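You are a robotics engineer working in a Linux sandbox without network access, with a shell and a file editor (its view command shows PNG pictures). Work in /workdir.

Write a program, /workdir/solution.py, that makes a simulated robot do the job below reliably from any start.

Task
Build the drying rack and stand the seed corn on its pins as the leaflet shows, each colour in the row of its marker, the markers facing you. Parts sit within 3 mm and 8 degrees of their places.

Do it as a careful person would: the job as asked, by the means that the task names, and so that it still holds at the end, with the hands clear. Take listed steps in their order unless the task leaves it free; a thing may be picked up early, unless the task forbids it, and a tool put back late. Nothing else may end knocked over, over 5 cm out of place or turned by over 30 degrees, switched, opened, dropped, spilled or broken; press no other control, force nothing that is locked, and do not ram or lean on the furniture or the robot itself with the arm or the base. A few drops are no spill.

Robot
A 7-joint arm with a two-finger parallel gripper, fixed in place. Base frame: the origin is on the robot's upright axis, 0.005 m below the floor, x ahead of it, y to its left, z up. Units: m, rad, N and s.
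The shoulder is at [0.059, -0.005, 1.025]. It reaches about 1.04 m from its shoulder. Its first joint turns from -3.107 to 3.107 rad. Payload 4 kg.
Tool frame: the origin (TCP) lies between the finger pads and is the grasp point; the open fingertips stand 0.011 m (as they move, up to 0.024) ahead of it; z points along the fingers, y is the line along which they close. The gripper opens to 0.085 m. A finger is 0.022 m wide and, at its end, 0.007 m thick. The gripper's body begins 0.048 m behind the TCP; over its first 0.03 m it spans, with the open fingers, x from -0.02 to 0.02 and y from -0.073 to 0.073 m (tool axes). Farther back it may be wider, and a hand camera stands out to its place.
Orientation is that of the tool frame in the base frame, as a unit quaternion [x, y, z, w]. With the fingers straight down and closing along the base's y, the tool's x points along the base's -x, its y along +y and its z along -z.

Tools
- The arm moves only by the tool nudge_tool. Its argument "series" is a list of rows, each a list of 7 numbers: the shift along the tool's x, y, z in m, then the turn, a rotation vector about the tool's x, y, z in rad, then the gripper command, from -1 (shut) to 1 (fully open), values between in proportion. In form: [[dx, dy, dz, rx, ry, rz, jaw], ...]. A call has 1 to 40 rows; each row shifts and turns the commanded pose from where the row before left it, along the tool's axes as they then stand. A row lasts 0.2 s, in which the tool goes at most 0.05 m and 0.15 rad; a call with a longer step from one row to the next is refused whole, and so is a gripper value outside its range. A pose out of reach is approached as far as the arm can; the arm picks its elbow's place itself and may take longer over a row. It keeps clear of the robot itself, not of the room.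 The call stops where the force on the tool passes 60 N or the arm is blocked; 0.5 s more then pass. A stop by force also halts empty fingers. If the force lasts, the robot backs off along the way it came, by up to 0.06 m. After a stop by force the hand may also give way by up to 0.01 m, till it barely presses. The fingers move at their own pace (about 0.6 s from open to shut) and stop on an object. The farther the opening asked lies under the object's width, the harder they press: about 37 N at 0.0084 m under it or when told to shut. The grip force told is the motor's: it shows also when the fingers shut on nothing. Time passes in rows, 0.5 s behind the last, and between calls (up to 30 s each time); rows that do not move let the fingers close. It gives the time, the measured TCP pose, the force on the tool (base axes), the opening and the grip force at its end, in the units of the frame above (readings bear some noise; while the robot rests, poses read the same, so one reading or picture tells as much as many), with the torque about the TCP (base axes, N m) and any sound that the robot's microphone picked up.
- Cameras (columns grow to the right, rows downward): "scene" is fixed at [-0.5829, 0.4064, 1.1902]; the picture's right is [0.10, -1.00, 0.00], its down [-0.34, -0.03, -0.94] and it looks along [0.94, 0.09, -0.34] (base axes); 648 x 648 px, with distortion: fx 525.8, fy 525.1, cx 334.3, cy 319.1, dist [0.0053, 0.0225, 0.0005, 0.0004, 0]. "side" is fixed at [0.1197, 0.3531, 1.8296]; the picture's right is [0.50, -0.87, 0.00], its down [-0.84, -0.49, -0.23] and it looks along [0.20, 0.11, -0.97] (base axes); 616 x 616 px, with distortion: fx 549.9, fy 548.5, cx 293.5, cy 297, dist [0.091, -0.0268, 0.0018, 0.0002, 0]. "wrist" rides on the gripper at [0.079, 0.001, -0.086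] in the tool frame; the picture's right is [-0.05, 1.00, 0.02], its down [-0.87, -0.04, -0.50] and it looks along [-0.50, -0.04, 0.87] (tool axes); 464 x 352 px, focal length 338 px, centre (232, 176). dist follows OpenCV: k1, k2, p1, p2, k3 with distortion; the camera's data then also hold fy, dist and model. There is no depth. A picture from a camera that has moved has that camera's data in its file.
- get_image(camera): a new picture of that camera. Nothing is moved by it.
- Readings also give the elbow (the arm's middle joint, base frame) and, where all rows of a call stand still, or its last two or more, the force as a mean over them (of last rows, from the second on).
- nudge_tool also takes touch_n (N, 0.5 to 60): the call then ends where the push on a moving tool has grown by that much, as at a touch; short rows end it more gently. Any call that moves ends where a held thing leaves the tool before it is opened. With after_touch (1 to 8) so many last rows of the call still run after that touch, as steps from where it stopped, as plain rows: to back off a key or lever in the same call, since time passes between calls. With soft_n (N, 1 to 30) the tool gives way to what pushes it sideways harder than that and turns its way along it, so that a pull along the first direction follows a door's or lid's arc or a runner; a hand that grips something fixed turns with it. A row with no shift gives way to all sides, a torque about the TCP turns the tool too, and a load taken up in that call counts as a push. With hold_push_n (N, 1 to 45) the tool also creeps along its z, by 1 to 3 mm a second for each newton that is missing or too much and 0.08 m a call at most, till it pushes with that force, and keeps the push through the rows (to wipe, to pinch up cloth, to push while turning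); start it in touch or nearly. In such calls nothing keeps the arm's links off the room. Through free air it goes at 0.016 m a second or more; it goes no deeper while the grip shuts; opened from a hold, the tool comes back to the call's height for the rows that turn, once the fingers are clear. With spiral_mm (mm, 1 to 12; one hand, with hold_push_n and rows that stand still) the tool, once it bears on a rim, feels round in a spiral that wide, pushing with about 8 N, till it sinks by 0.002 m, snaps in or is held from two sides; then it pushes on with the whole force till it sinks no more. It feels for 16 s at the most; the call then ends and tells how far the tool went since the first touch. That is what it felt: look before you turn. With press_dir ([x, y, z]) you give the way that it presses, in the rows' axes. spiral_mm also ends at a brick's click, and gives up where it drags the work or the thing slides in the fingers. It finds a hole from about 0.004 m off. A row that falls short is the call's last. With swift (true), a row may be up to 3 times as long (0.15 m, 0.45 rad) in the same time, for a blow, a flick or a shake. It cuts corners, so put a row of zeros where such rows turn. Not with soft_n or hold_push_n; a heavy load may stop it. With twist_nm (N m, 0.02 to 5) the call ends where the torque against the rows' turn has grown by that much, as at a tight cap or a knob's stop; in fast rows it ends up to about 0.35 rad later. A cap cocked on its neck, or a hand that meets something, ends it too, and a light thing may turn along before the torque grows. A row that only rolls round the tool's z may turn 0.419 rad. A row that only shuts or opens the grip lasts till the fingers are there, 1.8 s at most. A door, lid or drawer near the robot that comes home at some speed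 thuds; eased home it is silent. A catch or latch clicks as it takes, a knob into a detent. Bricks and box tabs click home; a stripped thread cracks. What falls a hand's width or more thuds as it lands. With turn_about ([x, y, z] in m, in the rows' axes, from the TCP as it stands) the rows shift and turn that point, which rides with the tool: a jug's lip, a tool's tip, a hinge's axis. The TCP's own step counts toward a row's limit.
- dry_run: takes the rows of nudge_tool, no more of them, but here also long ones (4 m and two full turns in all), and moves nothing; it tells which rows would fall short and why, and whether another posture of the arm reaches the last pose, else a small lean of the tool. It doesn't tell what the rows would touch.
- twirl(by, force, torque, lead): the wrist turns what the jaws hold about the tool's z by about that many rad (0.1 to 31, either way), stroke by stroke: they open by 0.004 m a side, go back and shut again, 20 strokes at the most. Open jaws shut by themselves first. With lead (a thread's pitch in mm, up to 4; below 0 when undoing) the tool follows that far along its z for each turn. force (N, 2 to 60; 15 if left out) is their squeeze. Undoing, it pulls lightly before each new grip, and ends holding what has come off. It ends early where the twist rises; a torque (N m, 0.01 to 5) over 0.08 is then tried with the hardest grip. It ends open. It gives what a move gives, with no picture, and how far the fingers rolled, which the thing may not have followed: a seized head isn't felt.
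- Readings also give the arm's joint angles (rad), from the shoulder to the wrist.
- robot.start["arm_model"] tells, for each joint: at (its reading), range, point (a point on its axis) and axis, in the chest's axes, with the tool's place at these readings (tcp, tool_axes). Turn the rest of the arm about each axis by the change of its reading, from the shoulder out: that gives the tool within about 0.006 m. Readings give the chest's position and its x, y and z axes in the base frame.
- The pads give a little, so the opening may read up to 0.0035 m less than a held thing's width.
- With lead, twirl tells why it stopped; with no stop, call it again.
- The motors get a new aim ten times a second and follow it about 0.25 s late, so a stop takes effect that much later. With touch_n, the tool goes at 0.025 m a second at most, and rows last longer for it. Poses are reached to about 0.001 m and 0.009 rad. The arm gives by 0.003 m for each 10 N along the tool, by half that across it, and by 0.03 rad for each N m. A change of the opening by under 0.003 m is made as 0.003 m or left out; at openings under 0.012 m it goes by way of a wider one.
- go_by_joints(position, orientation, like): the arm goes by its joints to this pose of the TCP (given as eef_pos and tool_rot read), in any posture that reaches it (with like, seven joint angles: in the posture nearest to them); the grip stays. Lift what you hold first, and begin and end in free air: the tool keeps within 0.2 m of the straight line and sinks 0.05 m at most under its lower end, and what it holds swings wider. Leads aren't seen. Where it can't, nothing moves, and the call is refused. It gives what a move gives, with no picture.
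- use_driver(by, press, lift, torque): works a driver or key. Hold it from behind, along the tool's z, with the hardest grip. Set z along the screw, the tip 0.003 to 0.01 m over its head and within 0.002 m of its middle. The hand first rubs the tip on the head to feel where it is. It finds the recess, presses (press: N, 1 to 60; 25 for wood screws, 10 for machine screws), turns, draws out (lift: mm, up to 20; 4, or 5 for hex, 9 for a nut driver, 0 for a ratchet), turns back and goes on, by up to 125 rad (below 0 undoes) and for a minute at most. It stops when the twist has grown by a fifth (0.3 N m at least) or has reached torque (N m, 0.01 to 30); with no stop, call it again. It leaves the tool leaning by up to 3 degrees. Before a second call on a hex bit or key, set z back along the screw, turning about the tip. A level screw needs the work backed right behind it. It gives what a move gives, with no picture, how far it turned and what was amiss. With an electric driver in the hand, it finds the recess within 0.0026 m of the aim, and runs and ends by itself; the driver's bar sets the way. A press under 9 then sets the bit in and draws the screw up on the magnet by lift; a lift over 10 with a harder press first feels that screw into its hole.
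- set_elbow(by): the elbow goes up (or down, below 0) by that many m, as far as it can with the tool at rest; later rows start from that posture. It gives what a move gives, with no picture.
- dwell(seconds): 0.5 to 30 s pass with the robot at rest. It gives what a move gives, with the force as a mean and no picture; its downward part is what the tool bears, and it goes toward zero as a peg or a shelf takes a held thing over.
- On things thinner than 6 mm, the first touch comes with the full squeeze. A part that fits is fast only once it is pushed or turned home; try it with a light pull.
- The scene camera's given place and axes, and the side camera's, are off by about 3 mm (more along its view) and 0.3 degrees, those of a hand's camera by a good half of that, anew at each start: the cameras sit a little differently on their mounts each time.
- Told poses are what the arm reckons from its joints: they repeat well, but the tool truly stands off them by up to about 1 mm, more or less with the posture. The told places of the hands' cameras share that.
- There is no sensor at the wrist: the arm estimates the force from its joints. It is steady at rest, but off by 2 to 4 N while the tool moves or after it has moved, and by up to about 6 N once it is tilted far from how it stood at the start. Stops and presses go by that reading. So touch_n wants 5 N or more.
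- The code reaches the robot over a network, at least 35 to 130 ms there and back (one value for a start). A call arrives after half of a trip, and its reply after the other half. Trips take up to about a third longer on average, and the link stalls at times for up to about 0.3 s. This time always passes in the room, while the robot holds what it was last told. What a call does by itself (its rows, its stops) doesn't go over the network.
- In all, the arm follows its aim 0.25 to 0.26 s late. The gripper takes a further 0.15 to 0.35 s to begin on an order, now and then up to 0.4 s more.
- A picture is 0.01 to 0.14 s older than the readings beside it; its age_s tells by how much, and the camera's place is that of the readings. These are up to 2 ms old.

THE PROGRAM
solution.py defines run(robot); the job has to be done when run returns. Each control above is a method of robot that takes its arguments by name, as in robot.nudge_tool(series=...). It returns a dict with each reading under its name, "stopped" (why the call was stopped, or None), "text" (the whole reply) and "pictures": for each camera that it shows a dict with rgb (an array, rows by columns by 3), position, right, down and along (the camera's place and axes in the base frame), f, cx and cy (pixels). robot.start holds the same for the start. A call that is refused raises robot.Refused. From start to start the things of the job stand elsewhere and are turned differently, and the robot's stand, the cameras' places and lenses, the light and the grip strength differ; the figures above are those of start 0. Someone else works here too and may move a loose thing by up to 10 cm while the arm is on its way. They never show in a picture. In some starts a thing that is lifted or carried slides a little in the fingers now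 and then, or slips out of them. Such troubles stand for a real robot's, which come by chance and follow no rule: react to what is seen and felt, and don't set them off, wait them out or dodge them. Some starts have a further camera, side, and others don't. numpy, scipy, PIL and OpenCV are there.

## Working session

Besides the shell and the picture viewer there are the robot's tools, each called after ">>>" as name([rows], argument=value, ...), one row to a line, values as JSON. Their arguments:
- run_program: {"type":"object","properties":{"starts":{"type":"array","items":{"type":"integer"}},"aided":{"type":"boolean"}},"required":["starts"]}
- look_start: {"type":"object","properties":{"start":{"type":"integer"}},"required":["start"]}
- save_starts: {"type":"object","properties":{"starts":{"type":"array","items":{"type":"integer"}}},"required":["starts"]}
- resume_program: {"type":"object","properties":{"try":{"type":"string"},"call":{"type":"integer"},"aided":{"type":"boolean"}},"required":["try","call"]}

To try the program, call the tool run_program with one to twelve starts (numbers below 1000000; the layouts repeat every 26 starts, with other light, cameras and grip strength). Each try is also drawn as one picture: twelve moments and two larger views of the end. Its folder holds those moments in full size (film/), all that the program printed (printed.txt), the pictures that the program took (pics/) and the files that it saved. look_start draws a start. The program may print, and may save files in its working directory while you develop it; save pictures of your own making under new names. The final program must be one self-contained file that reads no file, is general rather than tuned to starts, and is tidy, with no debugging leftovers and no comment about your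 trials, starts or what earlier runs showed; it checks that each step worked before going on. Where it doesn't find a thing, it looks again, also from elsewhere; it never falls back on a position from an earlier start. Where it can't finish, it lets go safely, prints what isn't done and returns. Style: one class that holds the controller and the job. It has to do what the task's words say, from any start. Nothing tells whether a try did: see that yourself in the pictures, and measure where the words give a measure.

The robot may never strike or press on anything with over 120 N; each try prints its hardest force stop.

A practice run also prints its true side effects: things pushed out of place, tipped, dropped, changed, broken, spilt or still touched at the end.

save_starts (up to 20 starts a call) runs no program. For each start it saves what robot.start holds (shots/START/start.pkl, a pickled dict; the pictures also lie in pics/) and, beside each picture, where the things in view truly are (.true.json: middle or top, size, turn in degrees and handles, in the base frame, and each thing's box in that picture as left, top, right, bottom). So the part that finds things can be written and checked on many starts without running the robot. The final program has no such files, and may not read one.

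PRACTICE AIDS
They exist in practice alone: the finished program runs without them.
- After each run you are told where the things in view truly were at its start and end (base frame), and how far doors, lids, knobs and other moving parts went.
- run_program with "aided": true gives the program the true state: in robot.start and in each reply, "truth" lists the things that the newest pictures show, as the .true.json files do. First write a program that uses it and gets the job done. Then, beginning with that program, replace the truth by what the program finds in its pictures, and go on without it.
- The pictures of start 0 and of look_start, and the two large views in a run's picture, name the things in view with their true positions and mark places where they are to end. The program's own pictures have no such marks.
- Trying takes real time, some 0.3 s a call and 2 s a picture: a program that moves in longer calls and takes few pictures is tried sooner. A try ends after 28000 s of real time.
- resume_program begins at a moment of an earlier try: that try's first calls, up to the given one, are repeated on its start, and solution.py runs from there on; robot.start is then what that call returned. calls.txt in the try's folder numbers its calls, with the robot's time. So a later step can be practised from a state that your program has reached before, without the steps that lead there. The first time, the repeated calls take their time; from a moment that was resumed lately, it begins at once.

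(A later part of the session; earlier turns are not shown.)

```bash
cd /workdir && cat src/50_scene.py src/60_plan.py
```

```text
    # ------------------------------------------------------------------ what is where

    def find_base(self):
        """Looks along an arc, first where the room's camera points, till it finds the base.
        The base then gives the table's height, the kit's size and the camera's seat."""
        scene = self.robot.start["pictures"]["scene"]
        eye, along = np.array(scene["position"]), np.array(scene["along"])
        middle = self.azimuth(eye + along * (TABLE_HEIGHTS.mean() - eye[2]) / along[2])
        for azimuth in middle + np.array([0, 0.9, -0.9, 1.8, -1.8]):
            spots = [np.append((self.shoulder + 0.55 * heading(azimuth + a))[:2], TABLE_HEIGHTS.mean())
                     for a in (-0.45, 0, 0.45)]
            views = [self.look_at(spot, 0.5) for spot in spots]
            self.balance_white(views)
            chart = self.chart(spots[1], (0.4, 0.3), 4 * MM)
            guesses = [place for height in TABLE_HEIGHTS
                       for place in self.sweep(self.new_part("base", pose(height * Z)), views, chart, 1)]
            if guesses and self.measure_base(max(guesses, key=lambda place: self.try_base(place, views)[0]), views):
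                return
        raise RuntimeError("the rack's base was not found")

    def balance_white(self, views):
        """Takes the brightest things in the views, the mats and the leaflet, for white."""
        pixels = np.vstack([view.rgb[view.free > 0][::17] for view in views])
        low, high = np.percentile(pixels.min(1), (85, 97))
        self.white = np.median(pixels[(pixels.min(1) >= low) & (pixels.min(1) <= high)], axis=0)

    def try_base(self, place, views):
        """Fits the base afresh from a guess. Gives the views' support and the base."""
        self.uncalibrate()
        base = self.new_part("base", place)
        return self.calibrate(base, views), base

    def measure_base(self, place, views):
        """Measures a guessed base from close by. False if it is none."""
        support, base = self.try_base(place, views)
        if support > 0.65:
            self.table, middle = base.pose[2, 3], self.middle(base)
            views = [self.look_at(middle, 0.4)]
            for height, roll in ((0.22, -2.2), (0.16, -0.8), (0.22, 0.8), (0.16, 2.2)):
                views.append(self.look_from(pose(middle + height * Z, tool_axes(self.azimuth(middle) + roll))))
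            self.fit([base], views, (8, 8, 1), (0.01, 0.01, 2))
            if self.calibrate(base, views) > 0.7:
                self.base, self.table, self.parts = base, base.pose[2, 3], [base]
                return True
        self.uncalibrate()
        return False

    def uncalibrate(self):
        self.camera_fix, self.table = np.eye(4), TABLE_HEIGHTS.max()
        self.set_scale(USUAL_SCALE)

    def scan(self, reaches=(0.42, 0.6, 0.78), count=6):
        """Views of the whole work area, from arcs round the shoulder; each time from other places."""
        middle = self.azimuth(self.middle(self.base)) - 0.15 * np.sin(2 * self.scans)
        self.scans += 1
        angles = middle + np.linspace(-0.9, 0.8, count)
        return [self.look_at(np.append((self.shoulder + reach * heading(angle))[:2], self.table), 0.45)
                for arc, reach in enumerate(reaches) for angle in angles[::(-1) ** arc]]

    def survey(self):
        """Finds the leaflet, the loose parts and the mats."""
        middle = self.middle(self.base)
        away = heading(self.azimuth(middle))
        views = self.scan((0.52, 0.75), 7)
        self.balance_white(views)
        behind = middle + 0.32 * away + 0.1 * Z
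        for asides in ((0.08, -0.08), (-0.3, 0.3)):
            slanted = [self.look_at(behind, 0.45, 0.75, aside) for aside in asides]
            found = self.hunt("leaflet", "white", 1, views + slanted, self.chart(behind, (0.7, 0.35), 5 * MM), [0], 0.7)
            if found:
                self.leaflet = found[0]
                break
        else:
            raise RuntimeError("the leaflet was not found")
        for least, afresh in ((VERY_SURE, False), (0.6, False), (0.6, True)):
            if self.missing():
                views = self.scan() if afresh else views
                self.complete(views, middle, WORK_AREA, least)
                self.map_floor(views)

    def missing(self):
        counts = [(kind, colour, count - sum((p.kind, p.colour) == (kind, colour) for p in self.parts))
                  for kind, colour, count in KIT]
        return [entry for entry in counts if entry[2]]

    def complete(self, views, centre, half, least=SURE):
        """Searches views for the parts that are missing, on the table, the mats and the base."""
        chart = self.chart(centre, half, 2 * MM)
        grounds = (0, MAT_HEIGHT) + (BASE_TOP * self.mm,) * bool(self.seats)
        for kind, colour, count in self.missing():
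            self.hunt(kind, colour, count, views, chart, grounds, least)
            chart.layers = {key: layer for key, layer in chart.layers.items() if key[0] in ("seen", "cos", "sin")}

    def inspect(self, target):
        """Looks at a place from three sides and brings the loose parts there up to date.
        What is no longer where it was is searched for, in ever wider circles."""
        slant = 0.4 if norm((target - self.shoulder)[:2]) > 0.55 else -0.4
        views = [self.look_at(target, 0.3, *way) for way in ((0, 0.06), (0, -0.06), (slant, 0))]
        before, gone = self.missing(), []
        for part in self.loose():
            if sum(self.sight(part, view) for view in views) > 1.4 or norm(self.middle(part) - target) < 0.03:
                if self.locate(part, views) < self.proof_needed(part):
                    gone.append(part)
        if not gone:
            return views
        self.parts = [part for part in self.parts if not any(part is other for other in gone)]
        centre = np.append(self.middle(gone[0])[:2], self.table)
        away = heading(self.azimuth(centre))
        wider = views + [self.look_at(centre + out * away, 0.42, aside=aside)
                         for out, aside in ((-0.04, -0.1), (0.08, 0), (-0.04, 0.1))]
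        self.complete(wider, centre, (0.32, 0.32), 0.62)
        if any(entry not in before for entry in self.missing()):
            self.complete(self.scan(), self.middle(self.base), WORK_AREA)
        return views

    def loose(self):
        return [part for part in self.parts if part.kind not in ("base", "leaflet") and not part.seat]

    def rack(self):
        return [self.base] + [part for part in self.parts if part.seat]

    def track_rack(self, views, slack=2.0):
        """Follows the rack, which stands loose on the table, in new views. False if it isn't there."""
        before = [part.pose for part in self.rack()]
        if self.fit(self.rack(), views, (slack, slack, 0.3), (0.01, 0.01, slack / 3)) > SURE:
            return True
        for part, place in zip(self.rack(), before):
            part.pose = place
        return False

    def find_rack(self):
        """Looks at the rack from above, and searches for it if it has been moved."""
        middle = self.middle(self.base)
        views = [self.look_at(middle, 0.42, aside=aside) for aside in (-0.07, 0.07)]
        if self.track_rack(views, 4):
            return views
        views += [self.look_at(middle + out * heading(self.azimuth(middle)), 0.5) for out in (-0.06, 0.08)]
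        model = self.new_part("base", pose(self.table * Z))
        for _, place in self.sweep(model, views, self.chart(middle, (0.35, 0.35), 3 * MM), 4):
            if place[:3, 0] @ self.base.pose[:3, 0] < 0:
                place = place @ HALF_TURN
            move = place @ inverse(self.base.pose)
            for part in self.rack():
                part.pose = move @ part.pose
            if self.track_rack(views, 4):
                return views
            for part in self.rack():
                part.pose = inverse(move) @ part.pose
        raise RuntimeError("the rack was not found again")

    def cells(self, points):
        """The places of points on the floor's chart, as (column, row)."""
        return carry(inverse(self.floor.frame), points)[..., :2] / self.floor.cell

    def footprint(self, clouds):
        """The cells of the floor's chart that lie under some clouds of points."""
        mask = np.zeros(self.floor.size[::-1], np.uint8)
        for points in clouds:
            cv2.fillConvexPoly(mask, cv2.convexHull(self.cells(points).round().astype(np.int32)), 1)
        return mask

    def gaps(self, mask):
        """Each cell's signed distance from the marked cells."""
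        return ((ndimage.distance_transform_edt(mask == 0) - ndimage.distance_transform_edt(mask))
                * self.floor.cell).astype(np.float32)

    def map_floor(self, views):
        """Charts the job's mats, those of other things, and the table as far as it lies between the parts."""
        floor = self.floor = self.chart(self.middle(self.base), WORK_AREA, 2 * MM)
        rows, columns = np.indices(floor.size[::-1]) * floor.cell
        floor.places = carry(floor.frame, np.stack([columns, rows, np.full_like(rows, self.table)], -1))
        things = [self.skin(part) for part in self.parts]
        outside = self.gaps(self.footprint([np.vstack(things)]))
        white = self.layer("white", views, floor, self.table + MAT_HEIGHT) > 0.45
        white &= self.gaps(self.footprint(map(self.skin, (self.base, self.leaflet)))) > 5 * MM
        white = ndimage.binary_opening(white, iterations=2)
        bridges = self.gaps(self.footprint(self.skin(part) for part in self.parts if part.kind == "rail")) < 0.01
        labels, count = ndimage.label(white & (outside < 0.09) | bridges)
        own, others = [], []
        for patch in (white & (labels == number + 1) for number in range(count)):
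            if patch.sum() > 1500 and outside[patch].mean() < 0.01:
                square = cv2.boxPoints(cv2.minAreaRect(floor.places[patch][:, :2].astype(np.float32)))
                own.append(np.pad(square, ((0, 0), (0, 1))))
            elif patch.sum() > 300:
                others.append(floor.places[patch])
        floor.mats, floor.table = self.footprint(own + others), self.footprint([np.vstack(things + own)])
        beyond = self.gaps(floor.table) > 0.01
        floor.foreign = (beyond & (self.gaps(white & beyond) < 0.03)).astype(np.float32)
        floor.heights = (MAT_HEIGHT * (self.gaps(floor.mats) < 3 * MM)).astype(np.float32)
        floor.places[..., 2] += floor.heights
        floor.bare = np.zeros(floor.size[::-1], bool)
        for view in views:
            self.note_bare_ground(view)

    def note_bare_ground(self, view):
        """Marks the cells in which a view shows no sharp edge: no peg, holder, cable or rim."""
        smooth = cv2.erode(self.maps(view)["smooth"] * view.free, np.ones((7, 7)))
        self.floor.bare |= self.flatten(view, smooth, self.floor, self.table + MAT_HEIGHT) > 0.99

    def read_colours(self, groups, view):
        """Which of three groups of ears on the leaflet is which colour, and by how much that reading leads."""
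        shifts, patch = np.array(list(product(range(-6, 7, 2), (-3, 0, 3)))), list(product((-1, 1), range(-4, 5, 2)))
        places = np.array(groups)[:, :, None] + patch + shifts[:, None, None, None]
        pixels = self.project(view, carry(self.leaflet.pose, self.on_sheet(places.reshape(-1, 2)) * MM))
        if sample(view.free, pixels).min() < 0.9:
            return None, 0.0
        tints = -np.diff(np.log(sample(view.rgb, pixels) + 8)).reshape(len(shifts), 3, -1, 2).mean(2)
        tints -= tints.mean(1, keepdims=True)
        scores = {order: (tints * [heading(COLOURS[colour][0] * DEG)[:2] for colour in order]).sum((1, 2)).max()
                  for order in permutations(COLOURS)}
        best, second = sorted(scores, key=scores.get, reverse=True)[:2]
        return best, scores[best] - scores[second]

    def read_leaflet(self):
        """The colours of the rows from front to back, and the order in which their ears go on."""
        centre = carry(self.leaflet.pose, self.on_sheet([(SHEET[0] * 0.6, SHEET[1] * 0.35)])[0] * MM)
        readings = []
        for aside in (0, -0.05, 0.05, -0.02):
            view = self.look_at(centre, 0.38, 0.75, aside)
            self.fit([self.leaflet], [view], 2, 0.3)
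            (rows, lead), (steps, other_lead) = (self.read_colours(s, view) for s in (PICTURED_ROWS, STEP_ICONS))
            if rows and steps and (min(lead, other_lead) > 0.1 or (rows, steps) in readings):
                return rows, steps
            readings.append((rows, steps))
        raise RuntimeError("the leaflet's colours could not be read")

    # ------------------------------------------------------------------ planning

    def headroom(self, points, base=False):
        """How high the lowest of some points is over the table, the mats and, if asked, the base."""
        ground = sample(self.floor.heights, self.cells(points)) if self.floor else 0
        if base:
            over = (abs(carry(inverse(self.base.pose), points)[:, :2]) < np.multiply(BASE_HALF, self.mm)).all(1)
            ground = np.where(over, BASE_TOP * self.mm, ground)
        return (points[:, 2] - self.table - ground).min()

    def clearance(self, tool, opening, own=None, hold=None):
        """The gap between the hand and everything but its own part, up to 0.04 m. With a hold,
        that part counts with the hand. Little room over the ground is enough."""
        boxes, into = self.hand_boxes(opening), inverse(tool)
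        points = carry(tool, corners(boxes))
        if hold is not None:
            points = np.vstack([points, carry(tool @ inverse(hold), self.shapes[own.kind].skin)])
        gap = min(0.04, 4 * (self.headroom(points) - 0.5 * MM))
        low, high = points.min(0) - 0.04, points.max(0) + 0.04
        for part in self.parts:
            skin = self.skin(part)
            if part is not own and (skin.max(0) > low).all() and (skin.min(0) < high).all():
                near = skin[((skin > low) & (skin < high)).all(1)]
                gap = min(self.distance(part, points).min(), box_distance(carry(into, near), boxes).min(initial=gap))
        return gap

    def grasps(self, part):
        """Ways to hold a part as it rests, each with the tool's pose in the part's frame and a cost."""
        shape, grasps = self.shapes[part.kind], []
        up = part.pose[2, :3]
        for x, z, width, across, cost in GRIP_PLACES[part.kind]:
            rolls = np.array([0, 180]) * DEG + (across == "x") * np.pi / 2
            if part.kind == "ear":
                rolls = np.arange(0, 360, 15) * DEG + bearing(up) * (up[2] < 0.98)
            width *= self.mm
            for roll, pitch in product(rolls, PITCHES):
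                axes = turn(roll * Z) @ turn(pitch * Y) @ FINGERS_DOWN
                lean = np.arccos(np.clip(-up @ axes[:, 2], -1, 1))
                if lean > MOST_LEAN or abs(up @ axes[:, 1]) > 0.52:
                    continue
                tips = np.array([x, 0, z]) * self.mm + GRIP_DEPTH * axes[:, 2]
                ends = tips + np.array(list(product((-0.011, 0.011), (-width / 2 - 0.011, 0, width / 2 + 0.011), [0]))) @ axes.T
                lack = max(0, 2.5 * MM - self.headroom(carry(part.pose, ends), base=True))
                hold = pose(tips + lack * up - finger_tip(width) * axes[:, 2], axes)
                if lack < 14 * MM and box_distance(carry(inverse(hold), shape.skin), self.hand_boxes(width + 0.01)).min() > 2 * MM:
                    grasps.append(SimpleNamespace(hold=hold, width=width, cost=cost + 40 * lack))
        return grasps

    def effort(self, tool):
        """The cost of working at a tool pose, for the arm's reach and the hand's lean."""
        lean = np.arccos(np.clip(-tool[2, 2], -1, 1))
        if lean > MOST_LEAN:
            return np.inf
        strain = max(self.strain(tool), self.strain(shifted(tool, 0.07 * Z)))
        return strain ** 2 + lean ** 2 + 0.3 * lean if strain < 1 else np.inf

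    def plan(self, part, goals, least=0.5 * MM):
        """The cheapest way to take a part and set it down at one of some poses, or None."""
        known = {}

        def measure(what, tool, *more):
            key = (what.__name__, (tool.round(3) + 0.0).tobytes())
            if key not in known:
                known[key] = what(tool, *more)
            return known[key]

        def tightness(gap):
            return 3 * max(0, 1 - gap / (9 * MM)) ** 2 if gap > least else np.inf

        pairs = []
        for grasp in self.grasps(part):
            failures = sum(np.allclose(part.pose @ grasp.hold, tool, atol=0.015) for tool in self.failed_grasps)
            cost = grasp.cost + failures + measure(self.effort, part.pose @ grasp.hold)
            if cost < np.inf:
                pairs += [(cost + measure(self.effort, goal @ grasp.hold), grasp, goal) for goal in goals]
        best, lowest = None, np.inf
        for cost, grasp, goal in sorted(pairs, key=lambda pair: pair[0]):
            if cost >= lowest:
                break
            gap = measure(self.clearance, part.pose @ grasp.hold, grasp.width + FINGER_PLAY, part)
            cost += tightness(gap)
            if cost < lowest:
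                cost += tightness(measure(self.clearance, goal @ grasp.hold, grasp.width + FINGER_PLAY, part))
            if cost < lowest:
                best, lowest = SimpleNamespace(part=part, grasp=grasp, goal=goal, gap=gap, cost=cost), cost
        return best

    def free_spots(self, part, radius, keep_off=()):
        """A few places on bare, level ground within easy reach, with much room round them."""
        floor, places = self.floor, self.floor.places
        level = self.gaps(~floor.bare | (floor.table == 0) | (abs(self.gaps(floor.mats)) < 3 * MM))
        room = self.gaps(self.footprint([self.skin(other) for other in self.parts if other is not part] + list(keep_off)))
        score = (np.minimum(room, 0.12) + np.minimum(level - radius, 0.02) - 0.04 * norm(places - self.middle(part))
                 - 0.5 * np.maximum(abs(norm((places - self.shoulder)[..., :2]) - 0.56) - 0.05, 0))
        score[(level < radius) | (room < radius + 0.012)] = -np.inf
        spots = []
        while len(spots) < 6 and score.max() > -np.inf:
            spots.append(places[np.unravel_index(score.argmax(), score.shape)])
            score[norm(places - spots[-1]) < 0.08] = -np.inf
        return spots

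    def plan_upright(self, part, spots):
        plans = (self.plan(part, [pose(spot, turn(yaw * Z)) for yaw in YAWS]) for spot in spots)
        return next(filter(None, plans), None)

    def plan_aside(self, part, keep_off=()):
        """A way to set a part down in the open: upright, or else lying so that it can be stood up next."""
        shape, before = self.shapes[part.kind], part.pose
        stands = self.free_spots(part, norm(shape.skin[shape.skin[:, 2] < 5 * MM]).max() + 5 * MM, keep_off)
        plan = self.plan_upright(part, stands)
        if plan or before[2, 2] > 0.9:
            return plan
        lying, plans = shifted(before, -np.append(self.middle(part)[:2], self.skin(part)[:, 2].min())), []
        for spot, yaw in product(self.free_spots(part, shape.radius, keep_off)[:4], (-1.5, -1.0, 1.0, 1.5)):
            yaw += self.azimuth(spot) + np.pi - bearing(before[:3, 2])
            plan = self.plan(part, [pose(spot, turn(yaw * Z)) @ lying])
            if plan:
                part.pose = plan.goal
                then = self.plan_upright(part, [spot] + stands)
                part.pose = before
                plan.cost += 3 + (then.cost if then else 20)
                plans.append(plan)
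        return min(plans, key=lambda plan: plan.cost, default=None)

    def plan_room(self, part):
        """A way to set aside an ear or marker that stands too close to a part."""
        near = [(self.distance(part, self.skin(other)).min(), other) for other in self.neighbours(part, 0.05)
                if other.colour in COLOURS and not other.seat]
        plans = (self.plan_aside(other) for gap, other in sorted(near, key=lambda pair: pair[0]) if gap < 0.05)
        return next(filter(None, plans), None)

    def plan_base_path(self, angle):
        """Poses that turn the base by about an angle, sliding it clear of what stands round it,
        and their cost. Ears and markers in the way cost less, as they can be set aside."""
        small = [part for part in self.loose() if part.colour in COLOURS]
        large = [part for part in self.loose() if part.colour not in COLOURS] + [self.leaflet]
        fixed = np.minimum(self.gaps(self.floor.mats) + 3 * MM, self.gaps(self.footprint(map(self.skin, large))))
        movable = self.gaps(self.footprint(map(self.skin, small)))
        beyond, centre = self.gaps(self.floor.table), self.base.pose[:3, 3]
        rim = self.skin(self.base)[self.shapes["base"].skin[:, 2] < MM] - centre
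        steps = np.arange(-20, 21) * 4 * MM
        shifts = np.stack(np.meshgrid(steps, steps, [0], indexing="ij"), -1)[:, :, 0]
        yaws = np.concatenate([np.zeros(4), np.sign(angle) * np.arange(0, abs(angle) + FACING / 2, 5 * DEG)])
        stride = -0.05 * np.hypot(*np.mgrid[-3:4, -3:4]) ** 1.5
        costs, totals = [np.where(norm(shifts) < MM, 0.0, 1e6)], [np.full(shifts.shape[:2], np.inf)]
        for yaw in yaws[1:]:
            cells = self.cells(centre + shifts[:, :, None] + rim @ turn(yaw * Z).T)
            overhang = np.maximum(sample(beyond, cells).max(-1), 0)
            cost = (8 * np.maximum(0, 1 - sample(fixed, cells).min(-1) / 0.016) ** 2 + (overhang / 0.06) ** 4
                    + 4 * np.clip(1 - sample(movable, cells).min(-1) / 0.02, 0, 0.65) ** 2)
            costs.append(ndimage.grey_erosion(costs[-1], structure=stride) + cost)
            totals.append(costs[-1] + 40 * norm(shifts) + 1000 * overhang + 12 * ((yaw - angle) / FACING) ** 2
                          + 1e6 * (abs(yaw - angle) > 0.8 * FACING))
        last, i, j = np.unravel_index(np.argmin(totals), np.shape(totals))
        path = []
        for k in range(last, 0, -1):
            path.append(pose(centre + shifts[i, j], turn(yaws[k] * Z) @ self.base.pose[:3, :3]))
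            before = np.pad(costs[k - 1], 3, constant_values=np.inf)[i:i + 7, j:j + 7] - stride
            i, j = np.add((i - 3, j - 3), np.unravel_index(before.argmin(), before.shape))
        return np.min(totals), path[::-1]
```

```bash
cd /workdir && cat src/70_job.py; cat dev.py; cat stats.py seg.sh show.py ds.py res.py
```

```text
    # ------------------------------------------------------------------ handling

    def pick(self, plan):
        """Takes a part and lifts it, after a last look from right above it."""
        part, grasp = plan.part, plan.grasp
        tips = carry(part.pose @ grasp.hold, finger_tip(grasp.width) * Z)
        skin = self.skin(part)
        depth = skin[norm((skin - tips)[:, :2]) < 0.05, 2].max() - tips[2] + 0.012
        opening = grasp.width + FINGER_PLAY + np.clip(plan.gap - 2 * MM, 0, 0.01)
        self.travel(shifted(part.pose @ grasp.hold, max(depth, 0.04) * Z), opening)
        self.confirm(part)
        tool = part.pose @ grasp.hold
        self.move(shifted(tool, (depth - 6 * MM) * Z), 0.01)
        self.move(tool, 4 * MM, touch_n=9)
        if self.tool[2, 3] - tool[2, 3] < 5 * MM:
            self.grip(0)
            if abs(self.opening - grasp.width) < 0.2 * grasp.width + 2 * MM:
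                self.held, self.hold = part, inverse(part.pose) @ self.tool
                self.hold = self.centred(self.hold, grasp.hold)
                part.width, part.origin = self.opening, part.pose
                self.rise(0.025, 5 * MM)
                self.rise(0.045)
                self.check_hold()
                return
            self.grip(opening)
        self.failed_grasps.append(tool)
        self.rise(depth + 0.02)
        raise RuntimeError(f"the fingers did not get hold of the {self.name(part)}")

    def confirm(self, part):
        """A last look at a part. One that is in doubt again after it was found unmoved counts as there."""
        before = part.pose
        if self.refit(part, [self.look()], 1.5, level=True) < 0.8 * SURE:
            part.pose, part.doubted = before, not part.doubted
            if part.doubted:
                self.rise(0.05)
                self.unsure.append(self.middle(part))
                raise RuntimeError(f"the {self.name(part)} is no longer where it was")

    @staticmethod
    def centred(hold, planned):
        """A hold after the fingers have drawn the part to their middle and squared it."""
        off = inverse(planned) @ hold
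        return planned @ pose(off[:3, 3] * (1, 0, 1), turn(turn_of(off) * Y))

    def see_hold(self, view, trust=0.2):
        """Checks how the part sits between the fingers: about as before, slid down, or else far from that.
        One view tells little about depth, so a change has to fit it better by the given trust."""
        part, before = self.held, self.held.pose
        contact, axes = carry(self.tool, (finger_tip(self.opening) - GRIP_DEPTH) * Z), level_axes(self.tool)
        fits = [(SURE, before)]
        for shift, tilt, firm, doubt in (((1, 0.4, 3), 2, 6, 0), ((0.5, 0.4, 6), 1, 1, 0.6), ((5, 0.4, 6), 8, 1, 1)):
            part.pose = before
            support = self.fit([part], [view], shift, (0.7, tilt, 0.3), axes, contact, firm)
            if doubt in (0, 1) or part.pose[2, 3] < before[2, 3] - 2 * MM:
                fits.append((support - doubt * trust, part.pose))
        part.pose = max(fits, key=lambda fit: fit[0])[1]
        self.hold = inverse(part.pose) @ self.tool

    def lower(self, goal, depth):
        """Lowers the held part to a pose, feeling its way over the last stretch. Gives how far above it stopped."""
        for height in (0.017, 0.01):
            self.move(shifted(goal @ self.hold, (depth + height) * Z), 0.01)
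        return self.press(goal)

    def press(self, goal):
        tool = goal @ self.hold
        self.move(shifted(tool, -12 * MM * Z), 2 * MM, touch_n=8)
        self.check_hold()
        return self.tool[2, 3] - tool[2, 3]

    def work_in(self, goal, depth):
        """Lowers a wooden part into its joint; if an end catches, it is eased to and fro. True if it went in."""
        short = self.lower(goal, depth)
        for way in (X, -X):
            if short > 2.6 * MM:
                aside = goal @ pose(EASING[self.held.kind] * way)
                self.move(shifted(aside @ self.hold, (short + 0.5 * MM) * Z), 2 * MM)
                short = self.press(aside)
        return -10 * MM < short < 7.5 * MM

    def slip_on(self, goal, depth):
        """Lowers a part over its pin. True if it came down on the rail and was not turned aside."""
        short = self.lower(goal, depth)
        if not -10 * MM < short < 0.6 * depth:
            return False
        self.held.pose = shifted(self.held.pose, -short * Z)
        self.see_hold(self.look())
        return norm((self.held.pose - goal)[:2, 3]) < 9 * MM

    def release(self):
        part, self.held, self.hold = self.held, None, None
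        gap = self.clearance(self.tool, self.opening + FINGER_PLAY, part)
        self.grip(self.opening + FINGER_PLAY + np.clip(gap, 2 * MM, 0.01))
        self.rise(0.02, 5 * MM)
        self.rise(max(0.02, self.skin(part)[:, 2].max() + 0.045 - self.tool[2, 3]))

    def set_down(self, goal):
        self.travel(shifted(goal @ self.hold, 0.04 * Z))
        self.see_hold(self.look())
        self.lower(goal, 0.012)
        self.release()

    def let_go(self):
        """Sets down a part that is still in the hand: in the open, where it came from, or else right below."""
        if not self.held:
            return
        part, goals = self.held, [self.held.origin]
        if part.colour in COLOURS:
            stands = [pose(spot, turn(yaw * Z)) for spot in self.free_spots(part, 0.02) for yaw in YAWS]
            stands = [goal for goal in stands if self.clearance(goal @ self.hold, self.opening + 0.01, part) > 6 * MM]
            goals = sorted(stands, key=lambda goal: self.effort(goal @ self.hold))[:1] + goals
        for goal in goals:
            try:
                return self.set_down(goal)
            except RuntimeError as trouble:
                print(f"While setting a part down: {trouble}.")
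                if not self.held:
                    return
        self.move(shifted(self.tool, -(self.headroom(self.skin(part)) + 5 * MM) * Z), 4 * MM, touch_n=8)
        self.release()

    def seat_pose(self, seat):
        """Where a seat is: on the base, or on the rail that bears its pin."""
        place = self.base.pose @ seat.pose
        if seat.colour in COLOURS and seat.needs[0].part:
            rail = seat.needs[0].part.pose
            pins = carry(rail, np.array([(x, 0, RAIL_TOP) for x in PIN_X]) * self.mm)
            place[:2, 3] = pins[norm(pins - place[:3, 3]).argmin(), :2]
        return place

    def insert(self, seat, turned):
        """Brings the held part to its seat and lets go once it is home. False if it won't go in."""
        depth = ENTRY_DEPTH[seat.kind] * self.mm
        self.travel(shifted(self.seat_pose(seat) @ turned @ self.hold, (depth + HOVER[seat.kind]) * Z))
        for trust, steps in ((0.2, 0), (0.05, 0), (0.2, 1), (0.2, -1)):
            view = self.look()
            self.see_hold(view, trust)
            if not self.track_rack([view], 1.5):
                raise RuntimeError("the rack is no longer where it was")
            if seat.colour in COLOURS:
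                self.fit([seat.needs[0].part], [view], (0.7, 0.5, 0.1), 0.05, self.base.pose[:3, :3])
            goal = shifted(self.seat_pose(seat) @ turned, level_axes(self.tool) @ SEARCH_STEP[seat.kind] * steps * MM)
            if (self.slip_on if seat.colour in COLOURS else self.work_in)(goal, depth):
                self.release()
                return True
            self.move(shifted(goal @ self.hold, (depth + HOVER[seat.kind]) * Z), 6 * MM)
        return False

    def seat_turns(self, seat):
        """The poses in which a part sits rightly in a seat."""
        return [self.seat_pose(seat) @ pose(axes=turn(yaw * DEG * Z)) for yaw in range(0, 360, SYMMETRY[seat.kind])]

    def check_seat(self, seat, part, views):
        """Notes whether a part sits in a seat, as the views show it."""
        place = max(self.seat_turns(seat), key=lambda place: place[:3, 0] @ part.pose[:3, 0])
        if part.colour == "wood":
            seen = self.fit([part], views, (3, 1.5, 2), (0.3 if part.kind == "rail" else 1, 1, 0.5), place[:3, :3])
            off = self.core(part) - carry(place, self.shapes[part.kind].core)
            sits = norm(off[:, :2]).max() < 2.5 * MM and abs(off[:, 2]).max() < 3.2 * MM
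        else:
            seen, off = self.refit(part, views, 3), inverse(place) @ part.pose
            angle = norm(swing_to(off[:3, 2]) if part.kind == "ear" else turn_of(off))
            sits = norm(off[:2, 3]) < 4 * MM and abs(off[2, 3]) < 9 * MM and angle < 5 * DEG
        sits = sits and seen > 0.8 * SURE
        seat.part, part.seat = (part, seat) if sits else (None, None)
        return sits

    # ------------------------------------------------------------------ the job

    def recover(self, trouble):
        """Frees the hand after a step went wrong, and looks at the places that are in doubt."""
        print(f"Trying again: {trouble}.")
        self.let_go()
        while self.unsure:
            self.inspect(self.unsure.pop())

    def facing_error(self):
        """The turn that would make the base's long side face the robot."""
        return wrap(self.azimuth(self.middle(self.base)) - bearing(self.base.pose[:3, 1]), np.pi)

    def face_base(self):
        """Turns the base to face the robot, if it doesn't; what is in its way is set aside first."""
        for _ in range(10):
            try:
                self.find_rack()
                angle = self.facing_error()
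                if abs(angle) < FACING:
                    break
                ways = [angle] + [angle - np.sign(angle) * np.pi] * int(abs(angle) > 50 * DEG)
                _, path = min(map(self.plan_base_path, ways), key=lambda way: way[0])
                swept = [self.new_part("base", place) for place in path]
                in_way = [part for part in self.loose() if part.colour in COLOURS
                          and min(self.distance(base, self.skin(part)).min() for base in swept[4:]) < 8 * MM]
                if in_way:
                    self.set_aside(in_way[0], [self.skin(base) for base in swept])
                else:
                    self.drag_base(path)
            except RuntimeError as trouble:
                self.recover(trouble)
        if self.base.pose[:3, 1] @ (self.middle(self.base) - self.shoulder) < 0:
            self.base.pose = self.base.pose @ HALF_TURN

    def set_aside(self, part, keep_off=()):
        self.inspect(self.middle(part))
        if any(part is other for other in self.parts):
            plan = self.plan_aside(part, keep_off)
            if not plan:
                raise RuntimeError(f"there is no way to set the {self.name(part)} aside")
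            self.pick(plan)
            self.set_down(plan.goal)

    def drag_base(self, path):
        """Slides the base through poses by its rim, one finger in a slot, watching how it follows."""
        opening = (BASE_HALF[0] - SLOT_X + SLOT_HALF[0]) * self.mm - 7.2 * MM
        grip_at = (SLOT_X * self.mm + 3.6 * MM + opening / 2, 0, BASE_TOP * self.mm - 6 * MM + finger_tip(opening))
        holds = [end @ pose(grip_at, tool_axes(yaw)) @ pose(0.035 * X)
                 for end in (np.eye(4), HALF_TURN) for yaw in (np.pi / 2, -np.pi / 2)]

        def cost(hold):
            tools = [place @ hold for place in path]
            return sum(min(self.effort(tool), 5) + 5 * (self.clearance(tool, opening, self.base) < 4 * MM) for tool in tools)

        hold = min(holds, key=cost)
        self.travel(shifted(self.base.pose @ hold, 0.04 * Z), opening)
        if not self.track_rack([self.look()], 1.5):
            raise RuntimeError("the base is no longer where it was")
        for height in (0.02, 0.01):
            self.move(shifted(self.base.pose @ hold, height * Z), 0.01)
        self.move(self.base.pose @ hold, 2 * MM, touch_n=10)
        if self.tool[2, 3] - (self.base.pose @ hold)[2, 3] < 3 * MM:
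            self.grip(0)
            self.rise(3 * MM)
            for place in path + path[-1:]:
                goal = place @ inverse(self.base.pose) @ self.tool
                goal[2, 3] = self.tool[2, 3]
                if np.allclose(goal, self.tool, atol=2 * MM):
                    continue
                if self.clearance(goal, opening, self.base) < 2 * MM or not self.move(goal, 5 * MM, touch_n=20):
                    break
                self.base.pose = place
                if self.fit([self.base], [self.look()], (2, 2, 0.5), (0.01, 0.01, 3), pivot=self.tool[:3, 3]) < SURE:
                    break
            self.rise(-3 * MM)
            self.grip(opening)
            self.move(pose(self.tool[:3, 3], (self.base.pose @ hold)[:3, :3]))
        self.rise(0.02, 5 * MM)
        self.rise(0.05)

    def lay_out_seats(self, rows, steps):
        """Lists the places of all parts on the base, in the leaflet's order."""
        def seat(kind, colour, position, needs, yaw=0.0):
            self.seats.append(SimpleNamespace(kind=kind, colour=colour, needs=needs, part=None, tries=0,
                                              pose=pose(np.array(position) * self.mm, turn(yaw * Z))))
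            return self.seats[-1]

        sides = [seat("side", "wood", (x, 0, SLOT_FLOOR), [], np.pi / 2) for x in (SLOT_X, -SLOT_X)]
        levels = SLOT_FLOOR + np.array(STEP_TOPS) - NOTCH_DEPTH - LAP_DEPTH
        rails = [seat("rail", "wood", (0, y, z), sides) for y, z in zip(NOTCH_X, levels)]
        for kind, pins in (("marker", PIN_X[:1]), ("ear", PIN_X[1:])):
            for colour, x in product(steps, pins):
                row = rows.index(colour)
                seat(kind, colour, (x, NOTCH_X[row], levels[row] + RAIL_TOP), [rails[row]])

    def parts_for(self, seat, within=np.inf):
        """The loose parts that suit a seat, up to some distance from it."""
        return [part for part in self.loose() if (part.kind, part.colour) == (seat.kind, seat.colour)
                and norm((part.pose - self.seat_pose(seat))[:2, 3]) < within]

    def plan_for(self, seat):
        """The best next move toward filling a seat: straight there, or to a place for a better grip."""
        goals = self.seat_turns(seat)
        stages = (lambda part: self.plan(part, goals),
                  lambda part: self.plan(part, [goals[0] @ HALF_TURN]) if part.kind == "side" else self.plan_aside(part),
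                  self.plan_room,
                  lambda part: self.plan(part, goals, -4 * MM))
        for stage in stages:
            plans = [plan for plan in map(stage, self.parts_for(seat, 0.03) or self.parts_for(seat)) if plan]
            if plans:
                return min(plans, key=lambda plan: plan.cost)
        self.unsure += [self.middle(part) for part in self.parts_for(seat)]
        raise RuntimeError(f"no {self.name(seat)} is within reach")

    def fill(self, seat):
        """Makes one move toward filling a seat, and checks how it came out."""
        if not self.parts_for(seat):
            seat.tries += 2
            self.complete(self.scan(), self.middle(self.base), WORK_AREA)
        plan, seen = self.plan_for(seat), None
        for _ in range(4):
            if plan.part is seen:
                break
            seen, views = plan.part, self.inspect(self.middle(plan.part))
            if self.parts_for(seat, 0.01) and self.track_rack(views):
                if self.check_seat(seat, self.parts_for(seat, 0.02)[0], views):
                    return
            plan = self.plan_for(seat)
        turned = inverse(self.seat_pose(seat)) @ plan.goal
        self.pick(plan)
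        if norm(turned[:3, 3]) > MM:
            self.set_down(plan.goal)
        elif self.insert(seat, turned):
            self.check_seat(seat, plan.part, self.find_rack())
        else:
            raise RuntimeError(f"the {self.name(seat)} did not go home")

    def open_seats(self):
        """The empty seats that are ready for their parts."""
        return [seat for seat in self.seats if not seat.part and seat.tries < MOST_TRIES
                and all(other.part for other in seat.needs)]

    def check_rack(self):
        """Looks whether the parts still sit, those that bear others excepted."""
        views = self.find_rack()
        bearing_seats = [id(needed) for seat in self.seats if seat.part for needed in seat.needs]
        for seat in self.seats:
            if seat.part and id(seat) not in bearing_seats:
                self.check_seat(seat, seat.part, views)

    def build(self):
        """Fills the seats in their order. After any trouble, and when none is left, it checks the rack."""
        while self.open_seats():
            seat = self.open_seats()[0]
            seat.tries += 1
            try:
                self.fill(seat)
                if self.open_seats():
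                    continue
            except RuntimeError as trouble:
                self.recover(trouble)
            self.check_rack()

    def run(self):
        try:
            self.find_base()
            self.survey()
            self.lay_out_seats(*self.read_leaflet())
            self.face_base()
            self.build()
        except (RuntimeError, self.robot.Refused) as trouble:
            print(f"Giving up: {trouble}.")
            self.let_go()
        undone = [self.name(seat) for seat in self.seats if not seat.part]
        if not self.seats:
            print("Not done: the rack is not built.")
        elif undone:
            print("Not in place:", ", ".join(undone))
        elif abs(self.facing_error()) > 1.5 * FACING:
            print("Not done: the rack is built, but does not face the robot.")
        else:
            print("The rack is built and filled.")


def run(robot):
    RackBuilder(robot).run()
# ---- development wrapper (never part of the final file)
import pickle as _pk, copy as _cp, time as _tm, traceback as _tb, sys as _sys
np.set_printoptions(precision=2, suppress=True, linewidth=220)
_LOG = open("log.txt", "w", buffering=1)
def P(T):
    return "[%.1f %.1f %.1f | yaw %.2f tilt %.2f]" % (*(T[:3, 3] * 1e3), bearing(T[:3, 0]) / DEG, np.arccos(np.clip(T[2, 2], -1, 1)) / DEG)
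class Spy:
    def __init__(s, r):
        s._r = r; s.start = dict(r.start); s.Refused = r.Refused; s.n = 0; s.truth = None; s.t = 0
        s.start.setdefault("arm_model", {'point': [[0.06, 0.0, -0.1284], [0.0587, -0.0052, 0.0], [0.117, -0.026, 0.2012], [0.1736, -0.0353, 0.4037], [0.3226, 0.0839, 0.3196], [0.3998, 0.142, 0.2762], [0.3999, 0.1424, 0.1087]], 'tcp': [0.4001, 0.1426, -0.0333]})
    def __getattr__(s, name):
        def f(**k):
            try: o = getattr(s._r, name)(**k)
            except s.Refused as e: L("REFUSED", name, str(e)[:200]); raise
            s.n += 1; s.t = o.get("time", s.t)
            if name == "get_image": s.truth = o.get("truth")
            if "eef_pos" in o: s.last = o
            extra = [l for l in o["text"].split("\n") if l.split(":")[0] not in ("time", "eef_pos", "tool_rot", "ft_force", "torque", "gripper_width", "gripper_force", "joint angles", "elbow", "joints allow a turn about the tool's z of", "chest position", "chest axes", "taken", "every row is in reach")]
            extra = [l for l in extra if "mean" not in l and "force on the tool changed" not in l]
            if extra: L("   >>", name, {a: b for a, b in k.items() if a != "series"}, " / ".join(extra)[:260])
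            return o
        return f
_print = print
def print(*a): L("PRINT", *a); _print(*a)
def L(*a): _print("%d %.0fs" % (SPY.n, SPY.t), *a, file=_LOG)
class Dev(RackBuilder):
    def __init__(s, robot):
        s.meta = []; s.snaps = []; s.states = []
        super().__init__(robot)
    def make_view(s, picture, tool, opening):
        v = super().make_view(picture, tool, opening); v.id = len(s.meta)
        s.meta.append(({k: x for k, x in picture.items() if k != "rgb"}, tool, opening, SPY.truth, SPY.n)); return v
    def true_of(s, part):
        T = [t for t in SPY.truth or [] if part.kind in t["name"]]
        if not T: return ""
        t = min(T, key=lambda t: norm(t["centre"] - s.middle(part))); d = (s.middle(part) - t["centre"]) * 1e3
        return "TRUE%s t%s" % ((d @ np.column_stack([heading(bearing(s.tool[:3, 0])), heading(bearing(s.tool[:3, 0]) + np.pi / 2), Z])).round(1), t["tilt"]) if norm(d) < 30 else ""
    def state(s):
        d = {k: v for k, v in s.__dict__.items() if k not in ("robot", "meta", "snaps", "floor", "states")}
        return _pk.dumps(d)
    def fit(s, group, views, *a, **k):
        who = [_sys._getframe(i).f_code.co_name for i in (1, 2)]
        who = [{"confirm": "pick", "locate": "inspect"}.get(w, w) for w in who]
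        if "hunt" in who: return super().fit(group, views, *a, **k)
        part = group[0]; st = s.state(); before = part.pose.copy(); m0 = s.middle(part); r = super().fit(group, views, *a, **k)
        s.snaps.append(dict(n=SPY.n, group=[i for g in group for i, p in enumerate(s.parts) if p is g], state=st, after=[p.pose for p in group], views=[v.id for v in views], a=a, k=k, fix=s.camera_fix, scale=s.scale, who=who, r=r))
        if who[0] == "see_hold": s.rs.append("%.2f" % r)
        elif not {"inspect", "drag_base", "track_rack", "insert", "check_seat"} & set(who) or r < .6 or norm(s.middle(part) - m0) > .004:
            L("  f#%d" % (len(s.snaps) - 1), who[who[0] == "refit"], s.name(part), "v%d" % views[-1].id, "%.2f" % r, "d", ((s.middle(part) - m0) * 1e3).round(1), (turn_of(part.pose @ inverse(before)) / DEG).round(1), s.true_of(part))
        return r
    def refit(s, part, *a, **k):
        part.score = super().refit(part, *a, **k); return part.score
    def mark(s, name):
        s.states.append((SPY.n, name, s.state())); return "s#%d" % (len(s.states) - 1)
    def hunt(s, kind, colour, count, views, *a, **k):
        m = s.mark("hunt"); F = super().hunt(kind, colour, count, views, *a, **k)
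        L("hunt", m, kind, colour, count, "v%d-%d" % (views[0].id, views[-1].id), ["%.2f%s" % (p.score, "" if p.pose[2, 2] > .9 else "L") for p in F], "MISSING" * (len(F) < count)); return F
    def calibrate(s, base, views):
        r = super().calibrate(base, views); L("cal %.2f %.3f" % (r, s.scale), P(base.pose), s.true_of(base)); return r
    def read_leaflet(s):
        r = super().read_leaflet(); L("leaflet", r, "v%d" % (len(s.meta) - 1)); return r
    def unwind(s):
        L("UNWIND", s.joints, _sys._getframe(1).f_code.co_name); super().unwind()
    def fill(s, seat):
        L("=== FILL", [q is seat for q in s.seats].index(True), s.name(seat), "try", seat.tries, s.mark("fill")); s.dump(); super().fill(seat)
    def pick(s, plan):
        t = plan.part.pose @ plan.grasp.hold; g = plan.goal @ plan.grasp.hold
        L("pick", s.mark("pick"), s.name(plan.part), P(plan.part.pose), "sure %.2f" % plan.part.score, "cost %.1f gap %.0f/%.0f lean %.0f/%.0f strain %.1f/%.1f" % (plan.cost, plan.gap * 1e3, 1e3 * s.clearance(g, plan.grasp.width + FINGER_PLAY, plan.part), np.arccos(-t[2, 2] * .999999) / DEG, np.arccos(-g[2, 2] * .999999) / DEG, s.strain(t), s.strain(g)), (plan.grasp.hold[:3, 3] * 1e3).round())
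        super().pick(plan); L("  held w %.1f" % (s.opening * 1e3), SPY.last["gripper_force"])
    def see_hold(s, view, *a):
        s.rs = []; p = s.held; before = p.pose; t0 = s.true_of(p); super().see_hold(view, *a)
        L("  hold f#%d v%d" % (len(s.snaps) - 3, view.id), *s.rs, "foot", ((p.pose - before)[:3, 3] * 1e3 @ turn(bearing(s.tool[:3, 0]) * Z)).round(1), "rot %.1f" % (norm(turn_of(p.pose @ inverse(before))) / DEG), t0, "->", s.true_of(p))
    def press(s, goal, *a, **k):
        r = super().press(goal, *a, **k); L("  lower short %.1f" % (r * 1e3), "xy", ((s.held.pose - goal)[:2, 3] * 1e3).round(1), "F", SPY.last["ft_force"], "JAM" * int(r > .0025)); return r
    def check_seat(s, seat, part, views):
        r = super().check_seat(seat, part, views); L("  seat", s.name(part), "ok" if r else "NOT SEATED", P(inverse(s.base.pose @ seat.pose) @ part.pose), "f#%d v%d %.2f" % (len(s.snaps) - 1, views[-1].id, s.snaps[-1]["r"])); return r
    def drag_base(s, path):
        L("drag", s.mark("drag"), len(path), P(s.base.pose), P(path[-1])); super().drag_base(path)
    def dump(s):
        _pk.dump((s.meta, s.snaps), open("rec.pkl", "wb"))
        if s.floor: s.floor.layers = {}
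        _pk.dump((s.states, s.floor), open("states.pkl", "wb"))
def run(robot):
    global SPY
    SPY = Spy(robot); b = Dev(SPY); t0 = _tm.time(); c0 = _tm.process_time()
    try: main(b)
    except Exception: L(_tb.format_exc()); print(_tb.format_exc()[-500:])
    finally: b.dump(); L("real %.0f cpu %.0f" % (_tm.time() - t0, _tm.process_time() - c0))
def main(b): b.run()
import sys,glob,re
for r in sorted(glob.glob('runs/%s_*'%sys.argv[1])):
    o=r[-7:]
    for l in open(r+'/log.txt'):
        if '=== FILL' in l:
            w=l.split(); o+=' |'+w[4]+w[w.index('try')-1][0]
        elif 'lower short' in l: o+=' %d'%round(float(l.split()[4]))
        elif 'NOT SEATED' in l: o+=' NS'
        elif 'PRINT' in l: o+=' '+('slip' if 'slipped' in l else 'gone' if 'no longer' in l else 'reach' if 'reach' in l else '!')
        elif 'real' in l: o+='  '+l.strip()
    print(o)
#!/bin/bash
# seg.sh RUN "FILL 11 .* try 1" [lines]
grep -A${3:-30} -m1 "=== $2" runs/$1/log.txt | grep -v "force on the tool changed" | cut -c1-${4:-150}
"""python3 show.py RUN v1 v2 ... [--sc 1] : montage of wrist views"""
from ds import *
import sys
b,V,S=rec('runs/'+sys.argv[1]); I=[int(a) for a in sys.argv[2:]]
mont([V[i].raw for i in I],'v/a.png',3,1,labels=I)
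import pickle,glob,cv2,numpy as np,os
from core import *
from mont import mont
np.set_printoptions(precision=2,suppress=True,linewidth=200)
def load(run):
    S=pickle.load(open(run+'/shots.pkl','rb'))
    fs=sorted(glob.glob(run+'/pics/*_wrist.png'))[1:]
    assert len(fs)==len(S)
    for s,f in zip(S,fs): s[1]['rgb']=cv2.imread(f)[:,:,::-1].copy()
    return S
RUNS=sorted(glob.glob('runs/005_*'))
class Fake:
    def __init__(s): s.start=pickle.load(open('/workdir/shots/0/start.pkl','rb'))
    def get_image(s,camera): return s.start
def mkb(): return RackBuilder(Fake())
def kind_of(t): return [k for k in ("base", "side", "rail", "marker", "ear") if k in t["name"]][0]
def col_of(t): return ([c for c in COLOURS if t["name"].startswith(c)] + ["wood"])[0]
def true_part(b,t):
    kind=kind_of(t); R = turn(Z * (t["yaw"] + (90 if kind == "side" else 0)) * DEG)
    p=b.new_part(kind, pose(np.array(t["centre"]) - b.shapes[kind].middle[2] * Z, R), col_of(t)); p.tilt=t['tilt']; p.centre=np.array(t['centre']); return p
def scene(r,cal=True):
    """builder, views (with .name), true parts"""
    S=load(r); b=mkb(); V=[]
    for n,p,o,t in S:
        v=b.make_view(p,pose(o['eef_pos'],Rotation.from_quat(o['tool_rot']).as_matrix()),o['gripper_width']); v.name=n; v.id=len(V); V.append(v)
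    b.mount=inverse(V[0].tool)@V[0].told
    T=[]
    for s in S:
        for t in s[3]:
            if not any(u['name']==t['name'] and norm(np.subtract(u['centre'],t['centre']))<.015 for u in T): T.append(t)
    T.sort(key=lambda t:'base' not in t['name'])
    b.set_scale(T[0]['size'][0]/.32); P=[true_part(b,t) for t in T]
    if cal: b.calibrate(P[0],[v for v in V if v.name in('cal','survey')])
    return b,V,P
def draw(b,v,parts,sc=2,col=(0,255,0),crop=None):
    im=cv2.resize(v.rgb,None,fx=sc,fy=sc,interpolation=cv2.INTER_CUBIC).clip(0,255).astype('u1')
    for p in parts:
        pts,_=b.outline(p,v,[])
        for u in (b.project(v,pts)+.5)*sc-.5: cv2.circle(im,tuple(np.clip(u,-9,9999).round().astype(int).tolist()),1 if sc>1.5 else 0,col,-1)
    if crop:
        c=(b.project(v,b.middle(parts[0]))*sc); im=cv2.getRectSubPix(im,(crop,crop),tuple(map(float,c)))
    return im
def rec(run):
    meta,snaps=pickle.load(open(run+'/rec.pkl','rb')); b=mkb()
    fs=sorted(glob.glob(run+'/pics/*_wrist.png'),key=lambda f:int(os.path.basename(f).split('_')[0]))[-len(meta):]
    class Vs(dict):
        def __missing__(s,i):
            p,tool,op,truth,n=meta[i]; p=dict(p,rgb=cv2.imread(fs[i])[:,:,::-1]); v=b.make_view(p,tool,op); v.id=i; v.truth=truth; v.n=n; v.raw=p['rgb']; s[i]=v; return v
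    V=Vs(); V.count=len(meta); b.mount=inverse(V[0].tool)@V[0].told
    if snaps: b.camera_fix=snaps[-1]['fix']; b.set_scale(snaps[-1]['scale'])
    return b,V,snaps
def setwhite(b,S):
    px=np.vstack([v.rgb[v.free>0][::17] for v in S]); m=px.min(1); lo,hi=np.percentile(m,(85,97)); b.white=np.median(px[(m>=lo)&(m<=hi)],0)
def at(b,s,after=True):
    """load the state of a fit snap; gives its group"""
    b.__dict__.update(pickle.loads(s['state'])); b.set_scale(b.scale); G=[b.parts[k] for k in s['group']]
    if after:
        for g,a in zip(G,s['after']): g.pose=a
    return G
def truth_of(b,v,p):
    T=[t for t in v.truth or [] if p.kind in t['name']]
    t=min(T,key=lambda t:norm(t['centre']-b.middle(p)),default=None)
    return t if t and norm(t['centre']-b.middle(p))<.03 else None
"""python3 res.py RUN state# [extra.py] -> solution.py that restores that state and goes on"""
import sys,pickle,zlib,base64,numpy as np,mk
run,k=sys.argv[1],int(sys.argv[2])
states,floor=pickle.load(open('runs/%s/states.pkl'%run,'rb'))
n,name,st=states[k]; floor.places=floor.places.astype('f4')[:1,:1]
blob=base64.b64encode(zlib.compress(pickle.dumps((st,floor)))).decode()
s=mk.source()+'\n\n'+open('dev.py').read()+'''
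def restore(b):
    import zlib,base64
    st,floor=_pk.loads(zlib.decompress(base64.b64decode(%r)))
    b.__dict__.update(_pk.loads(st)); b.floor=floor; b.set_scale(b.scale); b.note(b.robot.nudge_tool(series=[[0,0,0,0,0,0,b.jaw]]))
    rows, columns = np.indices(floor.size[::-1]) * floor.cell
    floor.places = carry(floor.frame, np.stack([columns, rows, b.table + floor.heights], -1))
def main(b):
    restore(b); b.build()
'''%blob
for f in sys.argv[3:]: s+='\n\n'+open(f).read()
open('solution.py','w').write(s); print('resume',run,'call',n,name,len(s))
```

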